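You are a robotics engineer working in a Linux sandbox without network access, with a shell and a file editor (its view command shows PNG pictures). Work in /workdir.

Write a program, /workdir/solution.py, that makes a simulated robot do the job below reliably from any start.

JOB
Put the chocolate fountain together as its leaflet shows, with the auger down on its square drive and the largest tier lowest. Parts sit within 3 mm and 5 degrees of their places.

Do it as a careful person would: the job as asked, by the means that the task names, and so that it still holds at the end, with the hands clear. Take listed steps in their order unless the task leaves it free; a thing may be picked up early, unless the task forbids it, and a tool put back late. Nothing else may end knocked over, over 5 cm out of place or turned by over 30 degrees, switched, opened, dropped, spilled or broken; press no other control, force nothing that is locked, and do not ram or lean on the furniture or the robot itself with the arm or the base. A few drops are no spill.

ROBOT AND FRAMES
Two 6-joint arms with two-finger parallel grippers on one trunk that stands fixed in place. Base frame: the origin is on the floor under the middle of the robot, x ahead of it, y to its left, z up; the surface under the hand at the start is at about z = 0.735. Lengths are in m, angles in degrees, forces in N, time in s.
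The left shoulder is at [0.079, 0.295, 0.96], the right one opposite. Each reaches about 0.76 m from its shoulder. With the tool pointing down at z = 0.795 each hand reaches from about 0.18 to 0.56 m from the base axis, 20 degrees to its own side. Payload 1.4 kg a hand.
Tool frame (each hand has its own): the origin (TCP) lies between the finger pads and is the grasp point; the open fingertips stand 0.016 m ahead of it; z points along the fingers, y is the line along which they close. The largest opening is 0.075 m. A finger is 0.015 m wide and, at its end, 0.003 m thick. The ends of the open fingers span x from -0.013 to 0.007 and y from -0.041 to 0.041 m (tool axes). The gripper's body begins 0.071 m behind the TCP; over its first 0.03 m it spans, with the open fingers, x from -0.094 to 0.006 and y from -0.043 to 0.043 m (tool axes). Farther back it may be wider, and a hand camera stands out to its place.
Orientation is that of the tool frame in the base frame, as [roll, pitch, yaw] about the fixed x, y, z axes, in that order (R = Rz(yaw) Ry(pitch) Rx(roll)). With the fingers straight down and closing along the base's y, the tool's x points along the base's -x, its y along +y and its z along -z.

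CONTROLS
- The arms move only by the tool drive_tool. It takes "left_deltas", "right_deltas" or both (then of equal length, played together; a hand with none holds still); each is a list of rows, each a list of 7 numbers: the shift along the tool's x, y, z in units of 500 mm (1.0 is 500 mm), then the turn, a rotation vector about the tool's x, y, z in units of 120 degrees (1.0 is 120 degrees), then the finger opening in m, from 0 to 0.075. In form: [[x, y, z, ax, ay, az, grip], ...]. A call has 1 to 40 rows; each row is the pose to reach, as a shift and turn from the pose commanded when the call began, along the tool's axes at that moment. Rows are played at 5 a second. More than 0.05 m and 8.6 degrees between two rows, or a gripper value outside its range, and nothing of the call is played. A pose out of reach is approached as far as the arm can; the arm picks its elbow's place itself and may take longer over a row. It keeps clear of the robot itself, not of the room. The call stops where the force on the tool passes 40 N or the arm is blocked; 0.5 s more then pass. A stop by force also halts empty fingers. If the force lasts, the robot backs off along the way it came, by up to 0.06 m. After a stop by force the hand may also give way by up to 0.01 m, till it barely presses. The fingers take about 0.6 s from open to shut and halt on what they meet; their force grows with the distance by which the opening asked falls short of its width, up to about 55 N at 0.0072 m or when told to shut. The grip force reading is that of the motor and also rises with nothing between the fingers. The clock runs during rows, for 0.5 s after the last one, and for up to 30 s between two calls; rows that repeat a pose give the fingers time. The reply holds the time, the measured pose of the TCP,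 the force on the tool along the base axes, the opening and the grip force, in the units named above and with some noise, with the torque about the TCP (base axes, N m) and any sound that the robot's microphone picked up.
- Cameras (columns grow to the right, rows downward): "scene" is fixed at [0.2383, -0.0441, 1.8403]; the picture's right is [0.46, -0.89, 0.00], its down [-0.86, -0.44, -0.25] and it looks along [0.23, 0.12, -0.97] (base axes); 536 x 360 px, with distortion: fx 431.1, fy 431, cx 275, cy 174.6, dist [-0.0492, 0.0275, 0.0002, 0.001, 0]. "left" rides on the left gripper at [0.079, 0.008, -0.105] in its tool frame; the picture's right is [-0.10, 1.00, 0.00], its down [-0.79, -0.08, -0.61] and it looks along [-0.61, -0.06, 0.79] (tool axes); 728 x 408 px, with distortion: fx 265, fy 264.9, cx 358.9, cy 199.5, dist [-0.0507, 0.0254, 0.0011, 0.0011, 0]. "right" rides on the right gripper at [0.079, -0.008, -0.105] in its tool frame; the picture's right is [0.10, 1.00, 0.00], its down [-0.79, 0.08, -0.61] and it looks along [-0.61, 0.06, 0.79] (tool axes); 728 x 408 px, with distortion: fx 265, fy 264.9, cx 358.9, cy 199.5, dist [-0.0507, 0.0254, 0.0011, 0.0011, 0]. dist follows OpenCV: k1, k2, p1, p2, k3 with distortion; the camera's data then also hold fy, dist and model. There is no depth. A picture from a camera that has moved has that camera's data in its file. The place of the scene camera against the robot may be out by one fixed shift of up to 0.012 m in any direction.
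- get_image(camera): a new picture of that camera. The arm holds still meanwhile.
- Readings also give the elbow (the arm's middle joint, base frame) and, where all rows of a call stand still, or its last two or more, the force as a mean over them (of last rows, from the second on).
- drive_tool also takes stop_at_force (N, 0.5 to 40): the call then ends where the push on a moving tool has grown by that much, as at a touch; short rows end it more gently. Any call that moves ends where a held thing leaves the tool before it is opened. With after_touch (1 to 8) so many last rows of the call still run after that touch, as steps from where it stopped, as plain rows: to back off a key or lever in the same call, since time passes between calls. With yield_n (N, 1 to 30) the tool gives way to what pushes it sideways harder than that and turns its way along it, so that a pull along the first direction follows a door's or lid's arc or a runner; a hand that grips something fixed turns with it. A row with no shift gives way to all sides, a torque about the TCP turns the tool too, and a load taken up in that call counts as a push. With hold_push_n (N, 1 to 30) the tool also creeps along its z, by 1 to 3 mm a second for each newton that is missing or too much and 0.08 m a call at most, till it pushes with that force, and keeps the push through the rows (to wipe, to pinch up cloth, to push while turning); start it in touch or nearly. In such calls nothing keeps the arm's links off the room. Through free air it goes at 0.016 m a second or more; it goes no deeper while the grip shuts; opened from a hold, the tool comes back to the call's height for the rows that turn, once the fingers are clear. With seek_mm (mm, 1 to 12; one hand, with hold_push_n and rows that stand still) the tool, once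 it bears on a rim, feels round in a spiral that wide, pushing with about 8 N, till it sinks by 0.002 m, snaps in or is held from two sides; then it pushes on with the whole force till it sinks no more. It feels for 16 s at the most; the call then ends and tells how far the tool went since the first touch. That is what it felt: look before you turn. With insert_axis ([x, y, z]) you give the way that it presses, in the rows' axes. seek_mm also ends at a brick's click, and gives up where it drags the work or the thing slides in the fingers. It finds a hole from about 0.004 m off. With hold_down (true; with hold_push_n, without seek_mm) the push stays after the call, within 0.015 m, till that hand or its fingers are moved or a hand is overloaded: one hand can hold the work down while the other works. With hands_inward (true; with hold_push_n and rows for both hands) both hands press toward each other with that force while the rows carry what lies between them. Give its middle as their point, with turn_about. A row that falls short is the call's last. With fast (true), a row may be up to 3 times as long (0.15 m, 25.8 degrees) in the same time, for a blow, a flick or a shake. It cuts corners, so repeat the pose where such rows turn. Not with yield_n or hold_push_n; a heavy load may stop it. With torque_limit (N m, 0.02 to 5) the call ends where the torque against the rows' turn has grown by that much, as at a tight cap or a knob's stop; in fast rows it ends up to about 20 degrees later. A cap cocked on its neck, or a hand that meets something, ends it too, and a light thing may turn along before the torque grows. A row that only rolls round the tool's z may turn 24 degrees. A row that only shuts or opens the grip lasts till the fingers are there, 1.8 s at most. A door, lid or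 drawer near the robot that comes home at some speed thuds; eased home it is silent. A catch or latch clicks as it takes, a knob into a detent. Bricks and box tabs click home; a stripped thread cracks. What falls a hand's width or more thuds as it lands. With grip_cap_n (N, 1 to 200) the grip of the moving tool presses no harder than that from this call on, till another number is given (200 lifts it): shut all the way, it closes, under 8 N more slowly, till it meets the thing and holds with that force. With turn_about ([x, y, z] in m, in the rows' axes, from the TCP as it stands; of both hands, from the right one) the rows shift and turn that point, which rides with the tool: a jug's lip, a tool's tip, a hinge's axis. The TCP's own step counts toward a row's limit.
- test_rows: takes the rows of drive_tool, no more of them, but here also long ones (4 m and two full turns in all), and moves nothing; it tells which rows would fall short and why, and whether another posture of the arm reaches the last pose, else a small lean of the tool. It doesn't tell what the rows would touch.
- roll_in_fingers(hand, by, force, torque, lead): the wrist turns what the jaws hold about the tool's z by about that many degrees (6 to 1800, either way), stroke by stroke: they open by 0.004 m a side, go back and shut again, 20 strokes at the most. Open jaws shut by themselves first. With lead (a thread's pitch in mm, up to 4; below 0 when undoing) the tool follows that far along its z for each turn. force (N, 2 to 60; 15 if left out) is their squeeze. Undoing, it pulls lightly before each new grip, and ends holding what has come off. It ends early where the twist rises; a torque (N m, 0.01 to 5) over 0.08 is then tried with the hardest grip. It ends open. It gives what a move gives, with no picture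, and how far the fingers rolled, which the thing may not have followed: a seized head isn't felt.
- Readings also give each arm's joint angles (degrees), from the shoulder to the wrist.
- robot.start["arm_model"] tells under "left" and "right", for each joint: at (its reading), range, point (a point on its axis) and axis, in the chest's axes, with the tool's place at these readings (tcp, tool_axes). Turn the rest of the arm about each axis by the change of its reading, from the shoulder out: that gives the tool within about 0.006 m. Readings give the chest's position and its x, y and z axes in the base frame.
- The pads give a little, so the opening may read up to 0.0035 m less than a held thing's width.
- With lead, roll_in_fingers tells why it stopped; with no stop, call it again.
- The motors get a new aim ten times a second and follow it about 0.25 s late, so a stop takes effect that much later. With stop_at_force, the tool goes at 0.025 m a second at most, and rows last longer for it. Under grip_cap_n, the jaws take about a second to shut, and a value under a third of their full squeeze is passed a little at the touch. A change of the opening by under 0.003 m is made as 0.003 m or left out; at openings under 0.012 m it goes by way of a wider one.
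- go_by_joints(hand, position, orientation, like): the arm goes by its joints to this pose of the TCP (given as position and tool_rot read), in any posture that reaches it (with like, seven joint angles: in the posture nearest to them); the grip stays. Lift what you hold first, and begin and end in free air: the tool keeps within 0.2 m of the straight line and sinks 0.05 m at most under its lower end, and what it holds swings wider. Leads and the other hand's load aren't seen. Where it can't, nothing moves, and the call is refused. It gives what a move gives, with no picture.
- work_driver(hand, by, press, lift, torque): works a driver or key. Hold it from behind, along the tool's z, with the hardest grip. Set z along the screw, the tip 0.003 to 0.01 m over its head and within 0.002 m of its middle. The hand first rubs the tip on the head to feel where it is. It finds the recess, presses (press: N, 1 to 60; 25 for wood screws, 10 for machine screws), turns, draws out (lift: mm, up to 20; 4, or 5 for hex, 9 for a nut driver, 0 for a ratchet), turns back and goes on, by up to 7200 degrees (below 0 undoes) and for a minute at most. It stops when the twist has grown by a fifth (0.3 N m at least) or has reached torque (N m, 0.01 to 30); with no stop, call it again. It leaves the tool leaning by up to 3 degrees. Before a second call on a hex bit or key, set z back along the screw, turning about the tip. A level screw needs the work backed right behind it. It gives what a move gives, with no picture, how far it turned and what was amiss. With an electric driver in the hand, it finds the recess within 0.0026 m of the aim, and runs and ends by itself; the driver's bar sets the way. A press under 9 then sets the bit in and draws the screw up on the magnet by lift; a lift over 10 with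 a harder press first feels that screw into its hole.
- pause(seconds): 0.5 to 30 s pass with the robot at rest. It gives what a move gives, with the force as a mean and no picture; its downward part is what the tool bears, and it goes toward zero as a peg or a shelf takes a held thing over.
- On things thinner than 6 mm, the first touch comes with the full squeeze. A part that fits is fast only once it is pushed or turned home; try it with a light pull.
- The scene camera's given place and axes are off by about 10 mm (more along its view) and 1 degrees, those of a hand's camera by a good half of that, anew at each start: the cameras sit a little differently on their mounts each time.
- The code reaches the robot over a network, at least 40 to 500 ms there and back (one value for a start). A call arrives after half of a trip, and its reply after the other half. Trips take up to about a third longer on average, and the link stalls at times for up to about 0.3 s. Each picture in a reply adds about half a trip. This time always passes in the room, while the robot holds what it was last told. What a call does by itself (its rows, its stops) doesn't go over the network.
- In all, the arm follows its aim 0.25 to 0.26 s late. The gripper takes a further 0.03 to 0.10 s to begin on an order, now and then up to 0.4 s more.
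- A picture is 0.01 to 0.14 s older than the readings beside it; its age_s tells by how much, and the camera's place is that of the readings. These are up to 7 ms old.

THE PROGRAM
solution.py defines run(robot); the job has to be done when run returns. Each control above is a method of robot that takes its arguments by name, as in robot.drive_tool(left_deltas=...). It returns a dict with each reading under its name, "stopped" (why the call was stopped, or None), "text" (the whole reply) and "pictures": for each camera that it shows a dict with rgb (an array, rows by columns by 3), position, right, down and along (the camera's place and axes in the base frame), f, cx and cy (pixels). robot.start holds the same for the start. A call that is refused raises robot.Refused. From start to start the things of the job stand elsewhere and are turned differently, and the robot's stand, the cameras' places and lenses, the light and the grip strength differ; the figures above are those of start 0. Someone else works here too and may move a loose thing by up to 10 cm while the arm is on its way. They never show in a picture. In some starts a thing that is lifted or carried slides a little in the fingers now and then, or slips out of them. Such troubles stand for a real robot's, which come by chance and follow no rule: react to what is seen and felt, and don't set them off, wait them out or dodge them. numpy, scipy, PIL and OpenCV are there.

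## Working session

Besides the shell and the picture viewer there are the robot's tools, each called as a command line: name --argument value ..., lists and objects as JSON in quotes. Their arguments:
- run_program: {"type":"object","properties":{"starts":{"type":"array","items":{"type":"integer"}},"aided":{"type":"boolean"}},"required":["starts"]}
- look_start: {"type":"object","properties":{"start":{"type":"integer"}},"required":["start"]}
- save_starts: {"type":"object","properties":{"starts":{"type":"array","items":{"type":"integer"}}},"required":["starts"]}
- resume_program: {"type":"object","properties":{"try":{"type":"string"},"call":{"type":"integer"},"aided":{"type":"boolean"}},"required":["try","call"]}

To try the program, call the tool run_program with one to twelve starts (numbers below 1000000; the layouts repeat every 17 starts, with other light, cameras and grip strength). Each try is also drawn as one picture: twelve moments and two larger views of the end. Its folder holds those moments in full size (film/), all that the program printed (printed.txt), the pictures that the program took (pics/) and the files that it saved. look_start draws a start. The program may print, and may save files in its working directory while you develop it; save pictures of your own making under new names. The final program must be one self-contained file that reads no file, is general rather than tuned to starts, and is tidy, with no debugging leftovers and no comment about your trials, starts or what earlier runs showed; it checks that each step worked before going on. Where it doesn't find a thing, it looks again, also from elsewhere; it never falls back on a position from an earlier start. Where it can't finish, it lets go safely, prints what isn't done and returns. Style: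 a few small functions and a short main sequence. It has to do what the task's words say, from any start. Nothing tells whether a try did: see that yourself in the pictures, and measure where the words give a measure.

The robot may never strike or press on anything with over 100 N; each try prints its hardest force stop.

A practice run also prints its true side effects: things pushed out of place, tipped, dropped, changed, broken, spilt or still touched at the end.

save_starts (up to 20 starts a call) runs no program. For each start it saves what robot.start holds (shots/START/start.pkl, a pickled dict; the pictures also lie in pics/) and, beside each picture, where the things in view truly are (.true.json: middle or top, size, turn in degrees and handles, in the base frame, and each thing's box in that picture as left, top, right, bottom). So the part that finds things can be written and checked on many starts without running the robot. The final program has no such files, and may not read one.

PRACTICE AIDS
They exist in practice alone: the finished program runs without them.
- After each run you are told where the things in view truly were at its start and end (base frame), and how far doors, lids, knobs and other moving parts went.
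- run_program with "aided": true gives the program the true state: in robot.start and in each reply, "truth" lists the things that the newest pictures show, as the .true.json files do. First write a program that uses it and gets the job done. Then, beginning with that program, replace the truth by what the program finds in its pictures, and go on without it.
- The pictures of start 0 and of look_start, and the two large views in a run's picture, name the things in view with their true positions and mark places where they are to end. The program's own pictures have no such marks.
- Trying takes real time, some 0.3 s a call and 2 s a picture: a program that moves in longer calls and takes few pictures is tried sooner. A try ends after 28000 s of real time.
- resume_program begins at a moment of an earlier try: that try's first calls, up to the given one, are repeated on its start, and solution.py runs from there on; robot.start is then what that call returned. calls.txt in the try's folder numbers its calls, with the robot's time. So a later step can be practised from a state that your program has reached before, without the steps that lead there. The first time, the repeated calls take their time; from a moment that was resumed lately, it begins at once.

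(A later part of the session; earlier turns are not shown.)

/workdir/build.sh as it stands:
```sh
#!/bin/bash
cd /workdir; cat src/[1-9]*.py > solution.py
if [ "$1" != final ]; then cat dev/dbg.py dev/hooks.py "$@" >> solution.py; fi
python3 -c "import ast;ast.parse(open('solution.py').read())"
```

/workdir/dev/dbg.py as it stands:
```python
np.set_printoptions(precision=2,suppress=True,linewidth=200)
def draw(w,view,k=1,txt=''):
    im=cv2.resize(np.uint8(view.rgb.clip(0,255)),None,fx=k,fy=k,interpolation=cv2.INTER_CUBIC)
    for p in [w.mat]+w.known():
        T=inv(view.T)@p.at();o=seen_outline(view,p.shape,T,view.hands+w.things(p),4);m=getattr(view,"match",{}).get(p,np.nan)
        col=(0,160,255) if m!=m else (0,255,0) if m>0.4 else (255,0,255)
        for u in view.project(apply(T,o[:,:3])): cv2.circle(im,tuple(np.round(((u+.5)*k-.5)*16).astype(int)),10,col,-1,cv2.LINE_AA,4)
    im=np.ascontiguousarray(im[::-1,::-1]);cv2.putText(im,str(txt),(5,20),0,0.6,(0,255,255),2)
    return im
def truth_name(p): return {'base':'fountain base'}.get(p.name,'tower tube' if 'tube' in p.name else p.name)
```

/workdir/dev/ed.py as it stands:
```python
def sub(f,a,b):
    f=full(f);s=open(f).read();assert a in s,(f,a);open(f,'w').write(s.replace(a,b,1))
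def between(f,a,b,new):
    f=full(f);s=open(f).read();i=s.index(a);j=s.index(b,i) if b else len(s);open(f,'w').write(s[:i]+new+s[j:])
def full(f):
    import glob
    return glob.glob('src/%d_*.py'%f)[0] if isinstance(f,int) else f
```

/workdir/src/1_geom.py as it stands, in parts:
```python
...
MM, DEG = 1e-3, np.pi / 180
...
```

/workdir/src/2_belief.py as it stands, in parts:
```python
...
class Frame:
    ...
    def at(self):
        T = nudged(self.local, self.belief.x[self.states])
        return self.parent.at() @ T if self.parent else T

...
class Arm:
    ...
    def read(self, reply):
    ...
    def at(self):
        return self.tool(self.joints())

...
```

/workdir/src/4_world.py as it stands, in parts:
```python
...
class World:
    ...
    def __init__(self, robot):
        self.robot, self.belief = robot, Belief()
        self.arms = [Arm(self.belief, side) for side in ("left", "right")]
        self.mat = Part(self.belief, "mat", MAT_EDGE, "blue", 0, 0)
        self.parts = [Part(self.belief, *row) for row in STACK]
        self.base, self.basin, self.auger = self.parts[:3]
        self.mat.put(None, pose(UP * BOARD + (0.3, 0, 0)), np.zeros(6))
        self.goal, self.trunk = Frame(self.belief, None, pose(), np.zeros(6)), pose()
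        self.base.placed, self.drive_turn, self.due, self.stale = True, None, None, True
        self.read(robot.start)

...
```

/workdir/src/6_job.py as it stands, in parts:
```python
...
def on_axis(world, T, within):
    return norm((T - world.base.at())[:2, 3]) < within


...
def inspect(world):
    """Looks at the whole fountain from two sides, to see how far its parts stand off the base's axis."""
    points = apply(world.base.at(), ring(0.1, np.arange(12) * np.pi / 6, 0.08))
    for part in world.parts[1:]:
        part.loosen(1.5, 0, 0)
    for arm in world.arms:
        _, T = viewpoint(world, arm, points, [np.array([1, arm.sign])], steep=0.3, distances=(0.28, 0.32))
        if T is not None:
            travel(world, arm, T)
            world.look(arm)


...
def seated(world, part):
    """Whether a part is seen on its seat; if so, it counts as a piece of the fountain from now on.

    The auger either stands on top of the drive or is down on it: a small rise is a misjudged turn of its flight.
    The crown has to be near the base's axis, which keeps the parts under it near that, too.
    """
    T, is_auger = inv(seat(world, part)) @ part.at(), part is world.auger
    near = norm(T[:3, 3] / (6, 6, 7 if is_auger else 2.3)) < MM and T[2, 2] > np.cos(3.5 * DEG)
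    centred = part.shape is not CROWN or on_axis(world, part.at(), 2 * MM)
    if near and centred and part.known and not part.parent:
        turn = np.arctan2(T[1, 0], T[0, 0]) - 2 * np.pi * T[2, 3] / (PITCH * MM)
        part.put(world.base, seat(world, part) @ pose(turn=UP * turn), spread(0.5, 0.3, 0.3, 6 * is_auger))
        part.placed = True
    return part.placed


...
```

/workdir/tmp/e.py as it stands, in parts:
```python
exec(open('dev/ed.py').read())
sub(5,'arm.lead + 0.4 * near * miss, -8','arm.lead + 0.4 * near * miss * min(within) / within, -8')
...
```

```bash
cd /workdir && python3 - <<'E'
exec(open('dev/ed.py').read())
sub(6,"np.pi / 6, 0.08))\n    for part in world.parts[1:]:","np.pi / 6, 0.075))\n    world.inspections += 1\n    for part in world.parts[1:]:")
sub(6,"steep=0.3, distances=(0.28, 0.32))","steep=0.42, distances=[0.34])")
sub(6,"on_axis(world, part.at(), 2 * MM)","on_axis(world, part.at(), np.interp(world.inspections, (1, 3), (2, 3)) * MM)")
sub(6,"    The crown has to be near the base's axis, which keeps the parts under it near that, too.\n","    The crown has to be near the base's axis, at first with a margin; that keeps the parts under it near, too.\n")
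sub(4,"self.base.placed, self.drive_turn, self.due, self.stale = True, None, None, True","self.base.placed, self.drive_turn, self.due, self.stale, self.inspections = True, None, None, True, 0")
E
./build.sh && awk 'length>120' src/*.py; diff -r bak/src021 src; rm -rf bak/src030; cp -r src bak/src030
```

```text
diff -r bak/src021/4_world.py src/4_world.py
25c25
<         self.base.placed, self.drive_turn, self.due, self.stale = True, None, None, True
---
>         self.base.placed, self.drive_turn, self.due, self.stale, self.inspections = True, None, None, True, 0
diff -r bak/src021/5_motion.py src/5_motion.py
151c151
< def viewpoint(world, arm, points, apart=(), other_at=None, steep=0.6, but=None):
---
> def viewpoint(world, arm, points, apart=(), other_at=None, steep=0.6, but=None, distances=(0.2, 0.25, 0.31)):
156c156
<     for heading, tilt, far, aside in product(headings, tilts, (0.2, 0.25, 0.31), (-0.5, 0, 0.5)):
---
>     for heading, tilt, far, aside in product(headings, tilts, distances, (-0.5, 0, 0.5)):
diff -r bak/src021/6_job.py src/6_job.py
304c304,305
<         if height < gate + (3 if misses > 3 and part is not world.auger else -5) * MM:
---
>         cocked = misses > 3 and part is not world.auger and norm((part.at() - world.goal.at())[:2, 3]) < 3 * MM
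>         if height < gate + (3 if cocked else -5) * MM:
310a312,324
> def inspect(world):
>     """Looks at the whole fountain from two sides, to see how far its parts stand off the base's axis."""
>     points = apply(world.base.at(), ring(0.1, np.arange(12) * np.pi / 6, 0.075))
>     world.inspections += 1
>     for part in world.parts[1:]:
>         part.loosen(1.5, 0, 0)
>     for arm in world.arms:
>         _, T = viewpoint(world, arm, points, [np.array([1, arm.sign])], steep=0.42, distances=[0.34])
>         if T is not None:
>             travel(world, arm, T)
>             world.look(arm)
> 
> 
321a336,337
>     if part.shape is CROWN and part.known and spot is None:
>         inspect(world)
347a364
>     The crown has to be near the base's axis, at first with a margin; that keeps the parts under it near, too.
351c368,369
<     if near and part.known and not part.parent:
---
>     centred = part.shape is not CROWN or on_axis(world, part.at(), np.interp(world.inspections, (1, 3), (2, 3)) * MM)
>     if near and centred and part.known and not part.parent:
```

run_program --starts '[171,172,174,179,180,185,186,187]' --aided true

```text
start 171: the program ran to its end; ended at 916 s after 415 calls; force stops 0; side effects: none; picture: runs/030_start171/film.png
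truly, at the start (base frame, m): fountain base middle [0.433, 0.007, 0.787], turned -89.0 degrees; tower tube middle [0.257, 0.284, 0.777], turned 150.0 degrees; basin middle [0.433, 0.378, 0.763], turned -82.0 degrees; tower tube middle [0.296, 0.148, 0.777], turned 5.0 degrees; auger middle [0.462, 0.132, 0.833], turned -89.0 degrees; medium tier middle [0.307, -0.147, 0.763], turned -21.0 degrees; large tier middle [0.535, -0.308, 0.763], turned 70.0 degrees; tower tube middle [0.45, 0.239, 0.777], turned 173.0 degrees; crown middle [0.437, -0.134, 0.759], turned 166.0 degrees; small tier middle [0.391, -0.29, 0.763], turned -104.0 degrees; fountain board middle [0.373, 0.006, 0.753], turned -89.0 degrees; fountain leaflet middle [0.699, 0.061, 0.868], turned -102.0 degrees
truly, at the end (base frame, m): fountain base middle [0.433, 0.007, 0.787], turned -89.0 degrees; tower tube middle [0.433, 0.007, 0.899], turned -172.0 degrees; basin middle [0.433, 0.007, 0.813], turned -163.0 degrees; medium tier middle [0.434, 0.007, 0.903], turned -69.0 degrees; large tier middle [0.433, 0.007, 0.853], turned 77.0 degrees; tower tube middle [0.433, 0.008, 0.949], turned 129.0 degrees; crown middle [0.433, 0.008, 0.981], turned 172.0 degrees; small tier middle [0.433, 0.008, 0.953], turned -59.0 degrees
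upper tube: it is no longer where it was
The fountain is complete.

start 172: the program ran to its end; ended at 1096 s after 556 calls; force stops 0; side effects: none; picture: runs/030_start172/film.png
truly, at the start (base frame, m): fountain base middle [0.386, 0.03, 0.787], turned -90.0 degrees; tower tube middle [0.222, 0.17, 0.777], turned 77.0 degrees; basin middle [0.387, 0.305, 0.763], turned -90.0 degrees; tower tube middle [0.193, 0.051, 0.777], turned -19.0 degrees; auger middle [0.416, 0.155, 0.833], turned -90.0 degrees; medium tier middle [0.289, -0.156, 0.763], turned -91.0 degrees; large tier middle [0.399, -0.308, 0.763], turned -18.0 degrees; tower tube middle [0.34, 0.146, 0.777], turned 142.0 degrees; crown middle [0.39, -0.163, 0.759], turned -15.0 degrees; small tier middle [0.259, -0.27, 0.763], turned -90.0 degrees; fountain board middle [0.326, 0.03, 0.753], turned -90.0 degrees; fountain leaflet middle [0.622, 0.017, 0.868], turned -85.0 degrees
truly, at the end (base frame, m): fountain base middle [0.386, 0.03, 0.787], turned -90.0 degrees; tower tube middle [0.386, 0.029, 0.899], turned 132.0 degrees; basin middle [0.385, 0.029, 0.813], turned -142.0 degrees; medium tier middle [0.385, 0.029, 0.903], turned -140.0 degrees; large tier middle [0.385, 0.03, 0.853], turned -2.0 degrees; tower tube middle [0.386, 0.03, 0.949], turned 150.0 degrees; crown middle [0.386, 0.03, 0.981], turned 19.0 degrees; small tier middle [0.386, 0.03, 0.953], turned -127.0 degrees
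basin: it slipped out of the fingers
auger: it doesn't go down
The fountain is complete.

start 174: the program ran to its end; ended at 1449 s after 698 calls; force stops 0; side effects: none; picture: runs/030_start174/film.png
truly, at the start (base frame, m): fountain base middle [0.358, 0.018, 0.787], turned 176.0 degrees; tower tube middle [0.234, 0.336, 0.777], turned -16.0 degrees; basin middle [0.372, 0.354, 0.763], turned -79.0 degrees; tower tube middle [0.413, 0.193, 0.777], turned -22.0 degrees; auger middle [0.409, 0.131, 0.833], turned -90.0 degrees; medium tier middle [0.267, -0.163, 0.763], turned -90.0 degrees; large tier middle [0.396, -0.269, 0.763], turned -90.0 degrees; tower tube middle [0.192, 0.199, 0.777], turned -157.0 degrees; crown middle [0.393, -0.145, 0.759], turned 95.0 degrees; small tier middle [0.254, -0.354, 0.763], turned -157.0 degrees; fountain board middle [0.318, 0.006, 0.753], turned -90.0 degrees; fountain leaflet middle [0.642, -0.083, 0.868], turned -103.0 degrees
truly, at the end (base frame, m): fountain base middle [0.359, 0.018, 0.787], turned 176.0 degrees; basin middle [0.358, 0.017, 0.813], turned -149.0 degrees; tower tube middle [0.358, 0.018, 0.949], turned -18.0 degrees; medium tier middle [0.358, 0.018, 0.903], turned -138.0 degrees; large tier middle [0.359, 0.017, 0.853], turned -94.0 degrees; tower tube middle [0.358, 0.018, 0.899], turned 60.0 degrees; crown middle [0.358, 0.017, 0.981], turned 124.0 degrees; small tier middle [0.358, 0.018, 0.953], turned -18.0 degrees
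auger: it doesn't go down
auger: it doesn't go down
auger: it doesn't go down
The fountain is complete.

start 179: the program ran to its end; ended at 728 s after 376 calls; force stops 0; side effects: none; picture: runs/030_start179/film.png
truly, at the start (base frame, m): fountain base middle [0.381, -0.086, 0.787], turned -90.0 degrees; tower tube middle [0.232, 0.277, 0.777], turned -124.0 degrees; basin middle [0.425, 0.276, 0.763], turned -116.0 degrees; tower tube middle [0.197, 0.092, 0.777], turned -146.0 degrees; auger middle [0.412, 0.039, 0.833], turned -90.0 degrees; medium tier middle [0.27, -0.255, 0.763], turned -90.0 degrees; large tier middle [0.4, -0.361, 0.763], turned -90.0 degrees; tower tube middle [0.234, 0.02, 0.777], turned 146.0 degrees; crown middle [0.44, -0.208, 0.759], turned -84.0 degrees; small tier middle [0.272, -0.4, 0.763], turned -99.0 degrees; fountain board middle [0.321, -0.085, 0.753], turned -90.0 degrees; fountain leaflet middle [0.636, -0.107, 0.868], turned -84.0 degrees
truly, at the end (base frame, m): fountain base middle [0.381, -0.086, 0.787], turned -90.0 degrees; tower tube middle [0.381, -0.085, 0.949], turned 163.0 degrees; basin middle [0.38, -0.085, 0.813], turned -166.0 degrees; tower tube middle [0.381, -0.085, 0.899], turned 84.0 degrees; medium tier middle [0.38, -0.086, 0.903], turned -131.0 degrees; large tier middle [0.381, -0.085, 0.853], turned -117.0 degrees; crown middle [0.381, -0.085, 0.981], turned -122.0 degrees; small tier middle [0.381, -0.085, 0.953], turned 33.0 degrees
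The fountain is complete.

start 180: the program ran to its end; ended at 946 s after 419 calls; force stops 0; side effects: none; picture: runs/030_start180/film.png
truly, at the start (base frame, m): fountain base middle [0.483, -0.025, 0.787], turned -89.0 degrees; tower tube middle [0.272, 0.401, 0.756], turned -172.0 degrees; basin middle [0.435, 0.295, 0.763], turned 74.0 degrees; tower tube middle [0.338, 0.081, 0.777], turned -89.0 degrees; auger middle [0.512, 0.1, 0.833], turned -89.0 degrees; medium tier middle [0.375, -0.196, 0.763], turned -89.0 degrees; large tier middle [0.502, -0.362, 0.763], turned 128.0 degrees; tower tube middle [0.438, 0.101, 0.777], turned -149.0 degrees; crown middle [0.296, -0.002, 0.759], turned -74.0 degrees; small tier middle [0.536, -0.17, 0.763], turned 141.0 degrees; fountain board middle [0.423, -0.026, 0.753], turned -89.0 degrees
truly, at the end (base frame, m): fountain base middle [0.483, -0.025, 0.787], turned -89.0 degrees; tower tube middle [0.481, -0.025, 0.949], turned 53.0 degrees; basin middle [0.483, -0.025, 0.813], turned 14.0 degrees; auger middle [0.483, -0.025, 0.895], turned -89.0 degrees; medium tier middle [0.481, -0.025, 0.903], turned -86.0 degrees; large tier middle [0.481, -0.025, 0.853], turned 129.0 degrees; tower tube middle [0.481, -0.025, 0.899], turned -146.0 degrees; crown middle [0.481, -0.025, 0.981], turned -130.0 degrees; small tier middle [0.482, -0.025, 0.953], turned 146.0 degrees
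upper tube: it is no longer where it was
The fountain is complete.

start 185: the program ran to its end; ended at 850 s after 410 calls; force stops 0; side effects: none; picture: runs/030_start185/film.png
truly, at the start (base frame, m): fountain base middle [0.485, -0.025, 0.787], turned -90.0 degrees; tower tube middle [0.46, 0.093, 0.777], turned -46.0 degrees; basin middle [0.552, 0.301, 0.763], turned -93.0 degrees; tower tube middle [0.288, 0.035, 0.777], turned 69.0 degrees; auger middle [0.515, 0.1, 0.833], turned -90.0 degrees; medium tier middle [0.333, -0.248, 0.763], turned 127.0 degrees; large tier middle [0.563, -0.34, 0.763], turned 91.0 degrees; tower tube middle [0.296, 0.182, 0.777], turned -126.0 degrees; crown middle [0.49, -0.177, 0.759], turned -79.0 degrees; small tier middle [0.352, -0.081, 0.763], turned -92.0 degrees; fountain board middle [0.425, -0.025, 0.753], turned -90.0 degrees; fountain leaflet middle [0.717, -0.04, 0.868], turned -88.0 degrees
truly, at the end (base frame, m): fountain base middle [0.485, -0.025, 0.787], turned -90.0 degrees; basin middle [0.484, -0.025, 0.813], turned -144.0 degrees; tower tube middle [0.485, -0.025, 0.899], turned 19.0 degrees; medium tier middle [0.485, -0.025, 0.903], turned 68.0 degrees; large tier middle [0.485, -0.025, 0.853], turned 80.0 degrees; tower tube middle [0.485, -0.026, 0.949], turned -73.0 degrees; crown middle [0.485, -0.025, 0.981], turned -55.0 degrees; small tier middle [0.485, -0.026, 0.953], turned -98.0 degrees
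basin: it is no longer where it was
The fountain is complete.

start 186: the program ran to its end; ended at 892 s after 394 calls; force stops 0; side effects: none; picture: runs/030_start186/film.png
truly, at the start (base frame, m): fountain base middle [0.491, -0.133, 0.787], turned -178.0 degrees; tower tube middle [0.205, 0.318, 0.756], turned 176.0 degrees; basin middle [0.527, 0.224, 0.763], turned -38.0 degrees; tower tube middle [0.355, -0.191, 0.777], turned 18.0 degrees; auger middle [0.515, 0.0, 0.833], turned -90.0 degrees; medium tier middle [0.347, -0.324, 0.763], turned -155.0 degrees; large tier middle [0.517, -0.382, 0.763], turned 102.0 degrees; tower tube middle [0.468, 0.023, 0.777], turned 174.0 degrees; crown middle [0.52, -0.265, 0.759], turned -90.0 degrees; small tier middle [0.365, -0.52, 0.76], turned 120.0 degrees; fountain board middle [0.425, -0.125, 0.753], turned -90.0 degrees
truly, at the end (base frame, m): fountain base middle [0.491, -0.133, 0.787], turned -178.0 degrees; tower tube middle [0.491, -0.132, 0.949], turned -70.0 degrees; basin middle [0.491, -0.134, 0.813], turned -84.0 degrees; auger middle [0.491, -0.133, 0.895], turned -88.0 degrees; medium tier middle [0.492, -0.133, 0.903], turned -59.0 degrees; large tier middle [0.492, -0.133, 0.853], turned 54.0 degrees; tower tube middle [0.491, -0.133, 0.899], turned 173.0 degrees; crown middle [0.491, -0.133, 0.981], turned -126.0 degrees; small tier middle [0.491, -0.132, 0.953], turned -167.0 degrees
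The fountain is complete.

start 187: the program ran to its end; ended at 792 s after 400 calls; force stops 0; side effects: none; picture: runs/030_start187/film.png
truly, at the start (base frame, m): fountain base middle [0.53, 0.081, 0.787], turned -91.0 degrees; tower tube middle [0.489, 0.283, 0.777], turned -163.0 degrees; basin middle [0.571, 0.432, 0.763], turned 11.0 degrees; tower tube middle [0.564, 0.289, 0.777], turned 94.0 degrees; auger middle [0.562, 0.205, 0.833], turned -91.0 degrees; medium tier middle [0.363, 0.029, 0.763], turned 93.0 degrees; large tier middle [0.563, -0.281, 0.763], turned 157.0 degrees; tower tube middle [0.416, 0.204, 0.777], turned -156.0 degrees; crown middle [0.399, -0.199, 0.759], turned -15.0 degrees; small tier middle [0.374, -0.295, 0.763], turned 19.0 degrees; fountain board middle [0.47, 0.082, 0.753], turned -91.0 degrees
truly, at the end (base frame, m): fountain base middle [0.53, 0.081, 0.787], turned -91.0 degrees; tower tube middle [0.53, 0.08, 0.899], turned 170.0 degrees; basin middle [0.529, 0.081, 0.813], turned -70.0 degrees; medium tier middle [0.53, 0.08, 0.903], turned 133.0 degrees; large tier middle [0.53, 0.081, 0.853], turned 173.0 degrees; tower tube middle [0.53, 0.081, 0.949], turned -163.0 degrees; crown middle [0.529, 0.081, 0.981], turned 38.0 degrees; small tier middle [0.53, 0.082, 0.953], turned 22.0 degrees
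The fountain is complete.
```

```bash
cd /workdir && ./build.sh final; for d in $(ls -d runs/* | tail -8); do echo $d; grep -B3 "LEAN before" $d/log.txt | grep look | grep -o "base:[0-9]*\|crow:[0-9]*\|mat:[0-9]*" | tr '\n' ' '; grep "LEAN after\|LEAN truth\|PICK crown" $d/log.txt | cut -c1-120; done
```

```text
runs/030_start171
base:86 crow:79 mat:97 base:92 crow:90 mat:98 PICK crown c375 rt1438
LEAN after  basi[0.2,-0.4] larg[0.8,-0.7] medi[0.4,-0.6] smal[-0.1,-0.6] crow[0.5,-0.6]
LEAN truth  basi[0 0] larg[0 0] medi[1 0] smal[0 1] crow[0 1]
runs/030_start172
base:89 crow:91 mat:99 base:89 crow:94 mat:99 PICK crown c523 rt2053
LEAN after  basi[-0.0,-0.6] larg[0.0,-0.3] medi[-0.2,-1.1] smal[1.1,-0.3] crow[0.8,-0.8]
LEAN truth  basi[-1 -1] larg[-1  0] medi[-1 -1] smal[0 0] crow[0 0]
runs/030_start174
base:95 crow:90 mat:100 base:89 crow:94 mat:100 PICK crown c662 rt3112
LEAN after  basi[0.1,-1.0] larg[0.5,-0.5] medi[-0.1,-0.6] smal[-0.4,-0.3] crow[0.7,-1.0]
LEAN truth  basi[-1 -1] larg[ 0 -1] medi[-1  0] smal[-1  0] crow[-1 -1]
runs/030_start179
base:91 crow:95 mat:99 base:89 crow:96 mat:98 PICK crown c343 rt1193
LEAN after  basi[-0.9,0.0] larg[0.3,0.1] medi[-1.2,-0.5] smal[-0.3,0.1] crow[-0.4,-0.8]
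LEAN truth  basi[-1  1] larg[0 1] medi[-1  0] smal[0 1] crow[0 1]
runs/030_start180
base:89 crow:82 mat:97 base:96 crow:86 mat:98 PICK crown c384 rt1539
LEAN after  basi[-0.3,-0.2] larg[-0.9,-0.4] medi[-1.5,-0.3] smal[-0.6,-1.2] crow[-1.6,-1.3]
LEAN truth  basi[0 0] larg[-2  0] medi[-2  0] smal[-1  0] crow[-2  0]
PICK crown c415 rt1648
runs/030_start185
base:91 crow:88 mat:99 base:93 crow:97 mat:99 PICK crown c375 rt1431
LEAN after  basi[-0.6,-0.2] larg[0.2,-0.1] medi[0.4,-0.3] smal[0.1,-1.6] crow[0.6,-1.2]
LEAN truth  basi[-1  0] larg[0 0] medi[0 0] smal[ 0 -1] crow[0 0]
runs/030_start186
base:96 crow:83 mat:97 base:91 crow:93 mat:98 PICK crown c361 rt1452
LEAN after  basi[-0.1,-1.1] larg[0.7,-0.6] medi[0.3,-0.6] smal[0.2,-0.2] crow[-0.7,-1.3]
LEAN truth  basi[ 0 -1] larg[1 0] medi[1 0] smal[0 1] crow[0 0]
runs/030_start187
base:91 crow:91 mat:96 base:89 crow:94 mat:99 PICK crown c366 rt1346
LEAN after  basi[-0.7,0.2] larg[0.7,0.3] medi[0.4,-1.3] smal[0.3,0.2] crow[0.1,-0.3]
LEAN truth  basi[-1  0] larg[0 0] medi[ 0 -1] smal[0 1] crow[-1  0]
```

```bash
cd /workdir && ls && ls runs | tail -20 && wc -l src/*.py solution.py && cat dev/lg.sh
```

```text
bak
build.sh
dev
pics
runs
shots
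solution.py
src
start0
tmp
027_start161
027_start162
027_start169
028_start163
028_start164
028_start165
028_start166
028_start167
028_start168
028_start170
028_start173
029_start167
030_start171
030_start172
030_start174
030_start179
030_start180
030_start185
030_start186
030_start187
   181 src/1_geom.py
   213 src/2_belief.py
   226 src/3_vision.py
   243 src/4_world.py
   171 src/5_motion.py
   453 src/6_job.py
  1487 solution.py
  2974 total
# lg.sh run from to : log without drive lines unless D=1
f=runs/$1/log.txt; sed -n "/$2/,/${3:-ZZZZ}/p" $f | if [ -z "$D" ]; then grep -v '^  drive' ; else cat; fi | sed 's/  */ /g; s/\[ /[/g' | cut -c1-${W:-170} | head -${N:-100}
```

```bash
cd /workdir && cat src/6_job.py
```

```text
# ---------------------------------------------------------------- planning grips

# Where a part can be pinched: height on its axis and width there. The first place serves for mounting it.
GRIPS = {BASIN: [(0.013, 0.040)], AUGER: [(0.161, 0.0094), (0.011, 0.018)], TUBE: [(0.046, 0.0324)],
         CROWN: [(0.017, 0.0558)], LARGE: [(0.0275, 0.042)], MEDIUM: [(0.0275, 0.042)], SMALL: [(0.0275, 0.042)]}
# How far above its seat a part meets the boss, drive or spigot that centres it.
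GATES = {BASIN: 0.012, AUGER: 0.018, TUBE: 0.01, CROWN: 0.01, LARGE: 0.024, MEDIUM: 0.024, SMALL: 0.024}
# The height of a tube's foot in the fountain at which its bore meets the auger's flight.
FLIGHT_GATE = 0.202
PINCH = 0.011
HOVER = 0.06
TILTS = np.r_[-90:45:5, 45:65:2.5, 65:105:5]


def opening(shape):
    return min(OPEN, GRIPS[shape][0][1] + 0.023)


def pinches(world, shape):
    """The tool's poses in a part's frame that pinch it, by arm, and by place and tilt against the part's axis."""
    grips = {}
    for (height, width), tilt in product(GRIPS[shape], TILTS):
        grip = hand_pose(UP * height, 0, tilt * DEG) @ pose(-UP * PINCH)
        if all(finger.distance(inv(grip @ pose((0, side * (width / 2 + MM), 0))), shape.cloud) > 0
               for side, finger in FINGERS):
            grips.update({(arm, (height, tilt)): grip for arm in world.arms})
    return grips


def over(tool, distance):
    """A tool pose raised as steeply as the plane between the fingers allows."""
    return pose(distance * unit(UP - tool[2, 1] * tool[:3, 1])) @ tool


def stances(world, part, T, grips, ahead=False, lift=HOVER):
    """For each grip, the cost and tool pose of the best way to have a part at pose T and straight above it."""
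    obstacles, best = {arm: Obstacles(world, arm, world.things(part, ahead), []) for arm in world.arms}, {}
    for ((arm, tilt), grip), heading in product(grips.items(), range(0, 360, 10 if T[2, 2] > 0.9 else 5)):
        tool = T @ pose(turn=UP * heading * DEG) @ grip
        if tool[2, 2] > -0.3 or arm.solve(tool) is None:
            continue
        qs = [arm.solve(over(tool, height)) for height in (0, 0.04, lift + 5 * MM)]
        if any(q is None for q in qs):
            continue
        key = arm, tilt, heading % 90 * (part.shape is AUGER)
        poor_view = 4 * (tool[2, 0] + 0.4) ** 2 if part.shape is AUGER else (tool[2, 0] + 0.65) ** 2
        cost = 8 * DEG / min(map(arm.room, qs)) + poor_view + 0.4 * (qs[0][0] ** 4 + (qs[0][4] - np.pi / 2) ** 2)
        if cost + 0.32 < best.get(key, [np.inf])[0]:
            room = min(obstacles[arm].clearance(q, opening(part.shape)) for q in qs[:2])
            cost += 0.008 / np.clip(room, MM, 0.025) + max(1 - room / MM, 0)
            if room > -2 * MM and cost < best.get(key, [np.inf])[0]:
                best[key] = cost, tool
    return best


def effort(world, part, ahead=False):
    """The cost of the easiest way to pick a part up."""
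    picks = stances(world, part, part.at(), pinches(world, part.shape), ahead)
    return min((cost for cost, _ in picks.values()), default=np.inf)


def cheapest(picks, puts):
    """Cost, arm and both tool poses of the best grip that serves for picking up and for putting down."""
    moves = [(picks[key][0] + puts[key][0], key[0], picks[key][1], puts[key][1]) for key in picks if key in puts]
    return min(moves, key=lambda move: move[0], default=(np.inf,))


def support(world, part):
    """The part of the fountain whose boss, drive or spigot centres a part."""
    below = [p for p in world.parts if p.placed and p.shape in (BASE, BASIN, TUBE) and p.level < part.level]
    return world.base if part is world.auger else below[-1]


def seat(world, part):
    below = support(world, part)
    return below.at() @ pose(UP * (part.level - below.level), UP * (world.drive_turn or 0))


def on_axis(world, T, within):
    return norm((T - world.base.at())[:2, 3]) < within


def headroom(world, T):
    """How far a part has to rise from pose T to be clear of the things there."""
    if not on_axis(world, T, 0.03):
        return np.clip(BOARD + 0.14 - T[2, 3], 0, HOVER)
    top = max(0.08, *(p.level + p.shape.height for p in world.parts if p.placed))
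    return max(world.base.at()[2, 3] + top + 0.014 - T[2, 3], 0)


def free_spots(world, part):
    """Poses on the board in which a part can be left, the handiest first."""
    shape, options = part.shape, []
    others = KDTree(np.vstack([apply(T, thing.cloud)[:, :2] for T, thing in world.things(part)]))
    extent, count = np.r_[MAT - 0.6 * shape.radius - 0.01, 0], int(8000 * shape.radius) + 50
    for spot in apply(world.mat.at(), RANDOM.uniform(-1, 1, (count, 3)) * extent):
        lies = RANDOM.uniform() < {AUGER: 1, TUBE: 0.5, CROWN: 0.3}.get(shape, 0)
        T = lying(shape, spot, RANDOM.uniform(0, 7)) @ pose(turn=UP * RANDOM.uniform(0, 7)) if lies else pose(spot)
        room = others.query(apply(T, shape.cloud)[:, :2])[0].min()
        if room > 0.02 and world.on_board(apply(T, np.outer([0, shape.height], UP)), 0.02).all():
            options.append((0.5 * abs(spot[0] - 0.42) - min(room, 0.07) + RANDOM.uniform(0, 0.04), T))
    holder = [world.holder() @ pose(turn=UP * turn * DEG) for turn in (0, 30, 60) if shape is AUGER]
    return holder + [T for _, T in sorted(options, key=lambda option: option[0])[:24]]


def plan(world, part, picks, mounts):
    """The arm, its poses for picking and putting, and a spot to regrip at, or None if the seat is the better goal."""
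    best = (*cheapest(picks, mounts if part is world.due else {}), None)
    if best[0] > 6:
        regrips = pinches(world, part.shape)
        mounts = mountings(world, part, regrips)
        regrips = {key[:2]: regrips[key[:2]] for key in mounts}
        grips = {key[:2]: inv(part.at() @ pose(turn=UP * key[2] * DEG)) @ tool for key, (_, tool) in picks.items()}
        for count, spot in enumerate(free_spots(world, part)):
            move = cheapest(picks, stances(world, part, spot, grips))
            if move[0] < best[0]:
                onward = cheapest(stances(world, part, spot, regrips, True), mounts)
                best = min(best, (2 + max(move[0], min(onward[0], 30)), *move[1:], spot), key=lambda m: m[0])
            if best[0] < 5 + count / 2:
                break
    if best[0] == np.inf:
        part.known = bool(part.parent)
        raise Trouble("no grip was found")
    return best[1:]


def mountings(world, part, grips):
    """The stances for putting a part on its seat."""
    T, lowest = seat(world, part), GRIPS[part.shape][0][0] - 0.05
    grips = {key: grip for key, grip in grips.items() if grip[2, 0] < -0.15 and grip[2, 3] > lowest}
    return stances(world, part, T, grips, True, headroom(world, T))


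# ---------------------------------------------------------------- the job

SURVEY = [(0.34, 0.39, 1.0, -55, -2), (0.38, 0.12, 1.0, -40, 10), (0.43, 0.27, 1.0, 25, 10),
          (0.34, 0.28, 1.01, 82, -10), (0.225, 0.22, 1.01, 5, 3)]


def tour(world, arm, stray):
    """Pictures from over an arm's half of the table; the places stray at random by the given measure."""
    park(world, world.other(arm))
    arm.grip = OPEN
    for x, y, z, heading, tilt in SURVEY:
        for scale in np.linspace(stray, 2, 30):
            T = nudged(hand_pose((x, y * arm.sign, z), heading * arm.sign * DEG, tilt * DEG),
                       scale * RANDOM.normal(size=6) * spread(40, 25, 8, 15))
            q = arm.solve(T) if T[2, 3] > 0.97 else None
            if q is not None and (not world.mat.known or Obstacles(world, arm).clearance(q, OPEN) > 0.035):
                travel(world, arm, T)
                yield world.snap(arm)
                break


def survey(world):
    """Looks over the table with the free hands, and finds the parts that aren't where they were thought to be."""
    views = [view for arm in world.arms if not arm.held for view in tour(world, arm, float(world.mat.known))]
    if not world.mat.known:
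        world.calibrate(views)
    for attempt in range(3):
        world.review(views)
        if world.known() == world.parts:
            break
        world.find(views)
        if attempt == 1 and world.due and world.base.known and not world.due.known:
            world.recover(views, world.due)
    world.review(views, 1.0)
    world.stale = False


def measure_drive(world):
    """Finds how the square drive is turned from the edges of its top, at which a free hand looks from above."""
    x, y = np.mgrid[-10:10.1:0.25, -10:10.1:0.25] * MM
    top = np.dstack([x, y, np.full_like(x, 0.08)])
    points = apply(world.base.at(), top[40, 24:57])
    options = [(*viewpoint(world, arm, points, other_at=[], steep=1), arm) for arm in world.arms if not arm.held]
    _, T, arm = best_of(options)
    if T is None:
        raise Trouble("the drive can't be looked at")
    park(world, world.other(arm))
    arm.grip = OPEN
    travel(world, arm, T)
    view = world.look(arm)
    patch = sample(view.rgb, view.project(apply(inv(view.T) @ world.base.at(), top))).mean(2)
    slopes = (np.dstack(np.gradient(patch)) @ (1, 1j))[np.hypot(x, y) < 9 * MM]
    squareness = np.average(np.exp(4j * np.angle(slopes)), weights=abs(slopes) ** 2 + 1e-9)
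    if abs(squareness) < 0.25 or not view.match[world.basin] > 0.4:
        world.stale = True
        raise Trouble("the drive's square isn't to be seen")
    world.drive_turn = np.angle(squareness) / 4


def pick(world, part):
    """Grips a part so that it can go on to its seat, or else to a spot for regripping."""
    grips = pinches(world, part.shape)
    arm, tool, _, _ = plan(world, part, stances(world, part, part.at(), grips), mountings(world, part, grips))
    grip = inv(part.at()) @ tool
    height, width = min(GRIPS[part.shape], key=lambda place: abs(place[0] - grip[2, 3]))
    park(world, world.other(arm))
    arm.grip = opening(part.shape)
    travel(world, arm, over(tool, HOVER))
    world.rest(part, part.at())
    for above, within in ((0.012, (2.5, 2.5, 3.5)), (0, (1.5, 1.5, 2))):
        if world.look(arm).match[part] < 0.35:
            part.known = False
            raise Trouble("it is no longer where it was")
        if seated(world, part):
            return
        settle(world, arm, over(part.at() @ grip, above), within)
    set_grip(world, arm, 0.0)
    if abs(arm.gap - width) > 4 * MM:
        part.known = False
        set_grip(world, arm, opening(part.shape))
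        raise Trouble("the fingers missed it")
    part.take(arm, height)
    world.look(arm)
    if on_axis(world, part.at(), 0.008) and part.at()[2, 2] > np.cos(15 * DEG):
        set_down(world, arm, holding(arm, arm.at(), seat(world, part)))


def holding(arm, tool, T):
    """The pose, near that of tool, at which the held part has the foot and the axis of T."""
    grip = inv(arm.at()) @ arm.held.at()
    there = tool @ grip
    there = pose(turn=np.cross(there[:3, 2], T[:3, 2])) @ there
    there[:3, 3] = T[:3, 3]
    if arm.held.shape is AUGER:
        there = there @ pose(turn=UP * ((offset(there, T)[5] + np.pi / 4) % (np.pi / 2) - np.pi / 4))
    return there @ inv(grip)


def watchers(world, arm, tool):
    """Brings the free hand to where its camera sees the goal from another side. Gives the arms that see it."""
    other, goal = world.other(arm), world.goal.at()
    sweep = [reach(arm, pose(UP * height) @ tool) for height in np.linspace(0, headroom(world, goal), 3)]
    merit, T = viewpoint(world, other, apply(goal, arm.held.shape.cloud), [tool[:3, 2]], sweep, 0.45, arm.held)
    if merit < -2:
        return [arm]
    other.grip = OPEN
    travel(world, other, T)
    return [arm, other]


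def watch(world, part, eyes):
    """Looks at a held part and what it is to go on. Gives its height over the goal."""
    fountain = [p for p in world.parts if p.placed]
    for p in fountain[1:]:
        p.loosen(0.15, 0.05, 0.2)
    views = [world.look(eye) for eye in eyes]
    shares = [view.match[p] for view in views for p in fountain if view.match[p] >= 0]
    if world.goal.parent and max(shares, default=1) < 0.4:
        world.stale = True
        raise Trouble("the fountain is no longer where it was")
    return (part.at() - world.goal.at())[2, 3]


def track(world, part, height):
    """The pose of the held part at a height over the goal.

    A tube swerves round the top end of the auger's flight. At its gate a part keeps a little toward the hand, which
    gives way forward at a touch. Below it, it makes for the base's axis, so that the play of the fits doesn't add up.
    """
    goal, over_gate = world.goal.at(), (height - GATES[part.shape]) / MM
    swerve = np.interp(part.level + height - FLIGHT_GATE, (-0.01, -0.002), (0, 2 * MM)) * (part.shape is TUBE)
    back = np.interp(over_gate, (-10, -5, 8, 14), (0.5, 1.8, 1.8, 0)) * MM * (part.shape is not AUGER)
    inward = np.interp(over_gate, (-8, -4), (1, 0)) * (world.goal.parent is not None)
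    shift = swerve * world.auger.at()[:2, 1] - back * part.parent.at()[:2, 2] + inward * (world.base.at() - goal)[:2, 3]
    return pose((*shift, height)) @ goal


def descend(world, arm, tool, start, floor, misses):
    """Lowers the held part in steps from one height over the goal to another, or till it catches.

    The more often it has caught, the more it is turned and shifted in search of the fit, and the harder it is pressed.
    """
    part, level, lead, search = arm.held, start, np.zeros(3), np.clip(0.25 * (misses - 1), 0, 1)
    twist = (-1) ** misses * misses * (6 if part.shape is AUGER else 1) * DEG
    foot, stray = (inv(arm.at()) @ part.at())[:3, 3], np.r_[search * RANDOM.normal(size=2) * MM, 0, 0, 0, twist]
    settle(world, arm, holding(arm, tool, nudged(track(world, part, level), stray)), (1.2, 1.2, 4), foot)
    while True:
        miss = (part.at() - nudged(track(world, part, level), stray))[:3, 3]
        if level + miss[2] < floor + 1.2 * MM or miss[2] > (10 + 4 * search) * MM:
            return
        lead = np.clip(lead - 0.4 * miss, -4 * MM, 4 * MM) * (1, 1, 0)
        step = np.interp(norm(miss[:2]) / MM, (1, 2), (5, 2)) * MM + np.clip(start - level - 0.01, 0, 0.013)
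        step = min(step, max(level - floor, 3 * MM))
        level, depth = level - step, 0.8 * max(miss[2] - 3 * MM, 0)
        T = pose(lead) @ holding(arm, tool, nudged(track(world, part, level + depth), stray))
        slide(world, arm, arm.pressing(reach(arm, T), depth), shake=0.8)


def lower(world, arm, tool, eyes):
    """Lowers the held part onto the goal, halting for a look above each narrow place.

    Where it catches, it is lifted a little and aimed anew. Once it is well on what centres it, it may sink by itself.
    """
    part, gate = arm.held, GATES[arm.held.shape]
    halts = [gate + 8 * MM] + [FLIGHT_GATE - part.level + 6 * MM] * (part.shape is TUBE)
    height, caught, misses = watch(world, part, eyes), False, 0
    while misses < 8:
        floor = max((halt for halt in halts if halt < height - 0.01), default=0)
        descend(world, arm, tool, height + 5 * MM * caught, floor, misses)
        height = watch(world, part, eyes)
        cocked = misses > 3 and part is not world.auger and norm((part.at() - world.goal.at())[:2, 3]) < 3 * MM
        if height < gate + (3 if cocked else -5) * MM:
            return
        caught = height > floor + 4 * MM
        misses += caught
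    raise Trouble("it doesn't go down")


def inspect(world):
    """Looks at the whole fountain from two sides, to see how far its parts stand off the base's axis."""
    points = apply(world.base.at(), ring(0.1, np.arange(12) * np.pi / 6, 0.075))
    world.inspections += 1
    for part in world.parts[1:]:
        part.loosen(1.5, 0, 0)
    for arm in world.arms:
        _, T = viewpoint(world, arm, points, [np.array([1, arm.sign])], steep=0.42, distances=[0.34])
        if T is not None:
            travel(world, arm, T)
            world.look(arm)


def set_down(world, arm, tool, spot=None):
    """Lowers the held part onto its seat, or onto a spot on the board, and lets go of it."""
    part = arm.held
    world.goal.put(*((support(world, part), seat(world, part)) if spot is None else (None, spot)), np.zeros(6))
    eyes = watchers(world, arm, tool) if spot is None else [arm]
    lower(world, arm, tool, eyes)
    part.leave(holding(arm, tool, world.goal.at()) @ inv(arm.at()) @ part.at())
    set_grip(world, arm, opening(part.shape))
    world.look(arm)
    back_off(world, arm)
    part.known = any([world.look(eye).match[part] > 0.4 for eye in eyes])
    if part.shape is CROWN and part.known and spot is None:
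        inspect(world)


def carry(world, arm):
    """Puts the held part on its seat; or on the board, if its turn hasn't come or the grip doesn't serve."""
    part, grip = arm.held, inv(arm.held.at()) @ arm.at()
    _, _, tool, spot = plan(world, part, {(arm, 0, 0): (0, arm.at())}, mountings(world, part, {(arm, 0): grip}))
    park(world, world.other(arm))
    travel(world, arm, pose(UP * headroom(world, tool @ inv(grip))) @ tool)
    set_down(world, arm, tool, spot)


def retreat(world, arm):
    """Takes a hand, with what it holds, into free air."""
    if not arm.held:
        return back_off(world, arm)
    for rise in np.linspace(headroom(world, arm.held.at()), 0, 8):
        if arm.solve(pose(UP * rise + arm.lead) @ arm.at()) is not None:
            slide(world, arm, pose(UP * rise) @ arm.at(), shake=0.8)
            break
    world.look(arm)


def seated(world, part):
    """Whether a part is seen on its seat; if so, it counts as a piece of the fountain from now on.

    The auger either stands on top of the drive or is down on it: a small rise is a misjudged turn of its flight.
    The crown has to be near the base's axis, at first with a margin; that keeps the parts under it near, too.
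    """
    T, is_auger = inv(seat(world, part)) @ part.at(), part is world.auger
    near = norm(T[:3, 3] / (6, 6, 7 if is_auger else 2.3)) < MM and T[2, 2] > np.cos(3.5 * DEG)
    centred = part.shape is not CROWN or on_axis(world, part.at(), np.interp(world.inspections, (1, 3), (2, 3)) * MM)
    if near and centred and part.known and not part.parent:
        turn = np.arctan2(T[1, 0], T[0, 0]) - 2 * np.pi * T[2, 3] / (PITCH * MM)
        part.put(world.base, seat(world, part) @ pose(turn=UP * turn), spread(0.5, 0.3, 0.3, 6 * is_auger))
        part.placed = True
    return part.placed


def has_room(world, part):
    """Whether a part stands where the growing fountain leaves room to grip it."""
    if not (part.known and world.base.known) or part.parent:
        return False
    return not on_axis(world, part.at(), 0.2) or effort(world, part, True) <= max(1.8, effort(world, part) + 0.8)


def advance(world, part):
    """Does the next thing that a part needs."""
    holder = next((arm for arm in world.arms if arm.held), None)
    for arm in world.arms:
        retreat(world, arm)
    if world.stale or not (part.known and world.base.known):
        survey(world)
        if not (part.known and world.base.known):
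            raise Trouble("it or the base isn't to be seen")
    elif holder:
        carry(world, holder)
    elif part is world.auger and world.drive_turn is None:
        measure_drive(world)
    else:
        pick(world, part)


def let_go(world, arm):
    """Lowers the held part to whatever lies under it, and opens the hand."""
    part, obstacles, T = arm.held, Obstacles(world, arm), arm.at()
    for depth in np.arange(0, 0.4, 3 * MM):
        q = arm.solve(pose(-UP * depth) @ arm.at())
        if q is None or obstacles.clearance(q, arm.gap, (inv(arm.at()) @ part.at(), part.shape)) < 0:
            break
        T = arm.tool(q)
    slide(world, arm, T)
    part.leave(part.at())
    set_grip(world, arm, opening(part.shape))
    back_off(world, arm)


def withdraw(world, put_away):
    """Puts away a part that is still held, and takes both hands clear."""
    world.due = None
    for arm in world.arms:
        retreat(world, arm)
        if arm.held:
            put_away(world, arm)
    for arm in world.arms:
        park(world, arm)


def succeeds(title, step, world, detail):
    try:
        step(world, detail)
    except (Trouble, world.robot.Refused, ValueError, cv2.error) as trouble:
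        print(f"{title}: {trouble}")
        return False
    return True


def persist(world, part, done, patience):
    """Works on a part till done says so or the patience is spent. Gives whether it came about."""
    while not done(world, part):
        if patience <= 0:
            return False
        patience -= 1 if succeeds(part.name, advance, world, part) else 3
    return True


def run(robot):
    world = World(robot)
    for part in world.parts[3:]:
        persist(world, part, has_room, 5)
    for world.due in world.parts[1:]:
        if not persist(world, world.due, seated, 45):
            break
    if not any(succeeds("hands", withdraw, world, put_away) for put_away in (carry, carry, let_go, let_go)):
        print("Not done: taking the hands clear")
    missing = [part.name for part in world.parts if not part.placed]
    print("Not done: " + ", ".join(missing) if missing else "The fountain is complete.")
```

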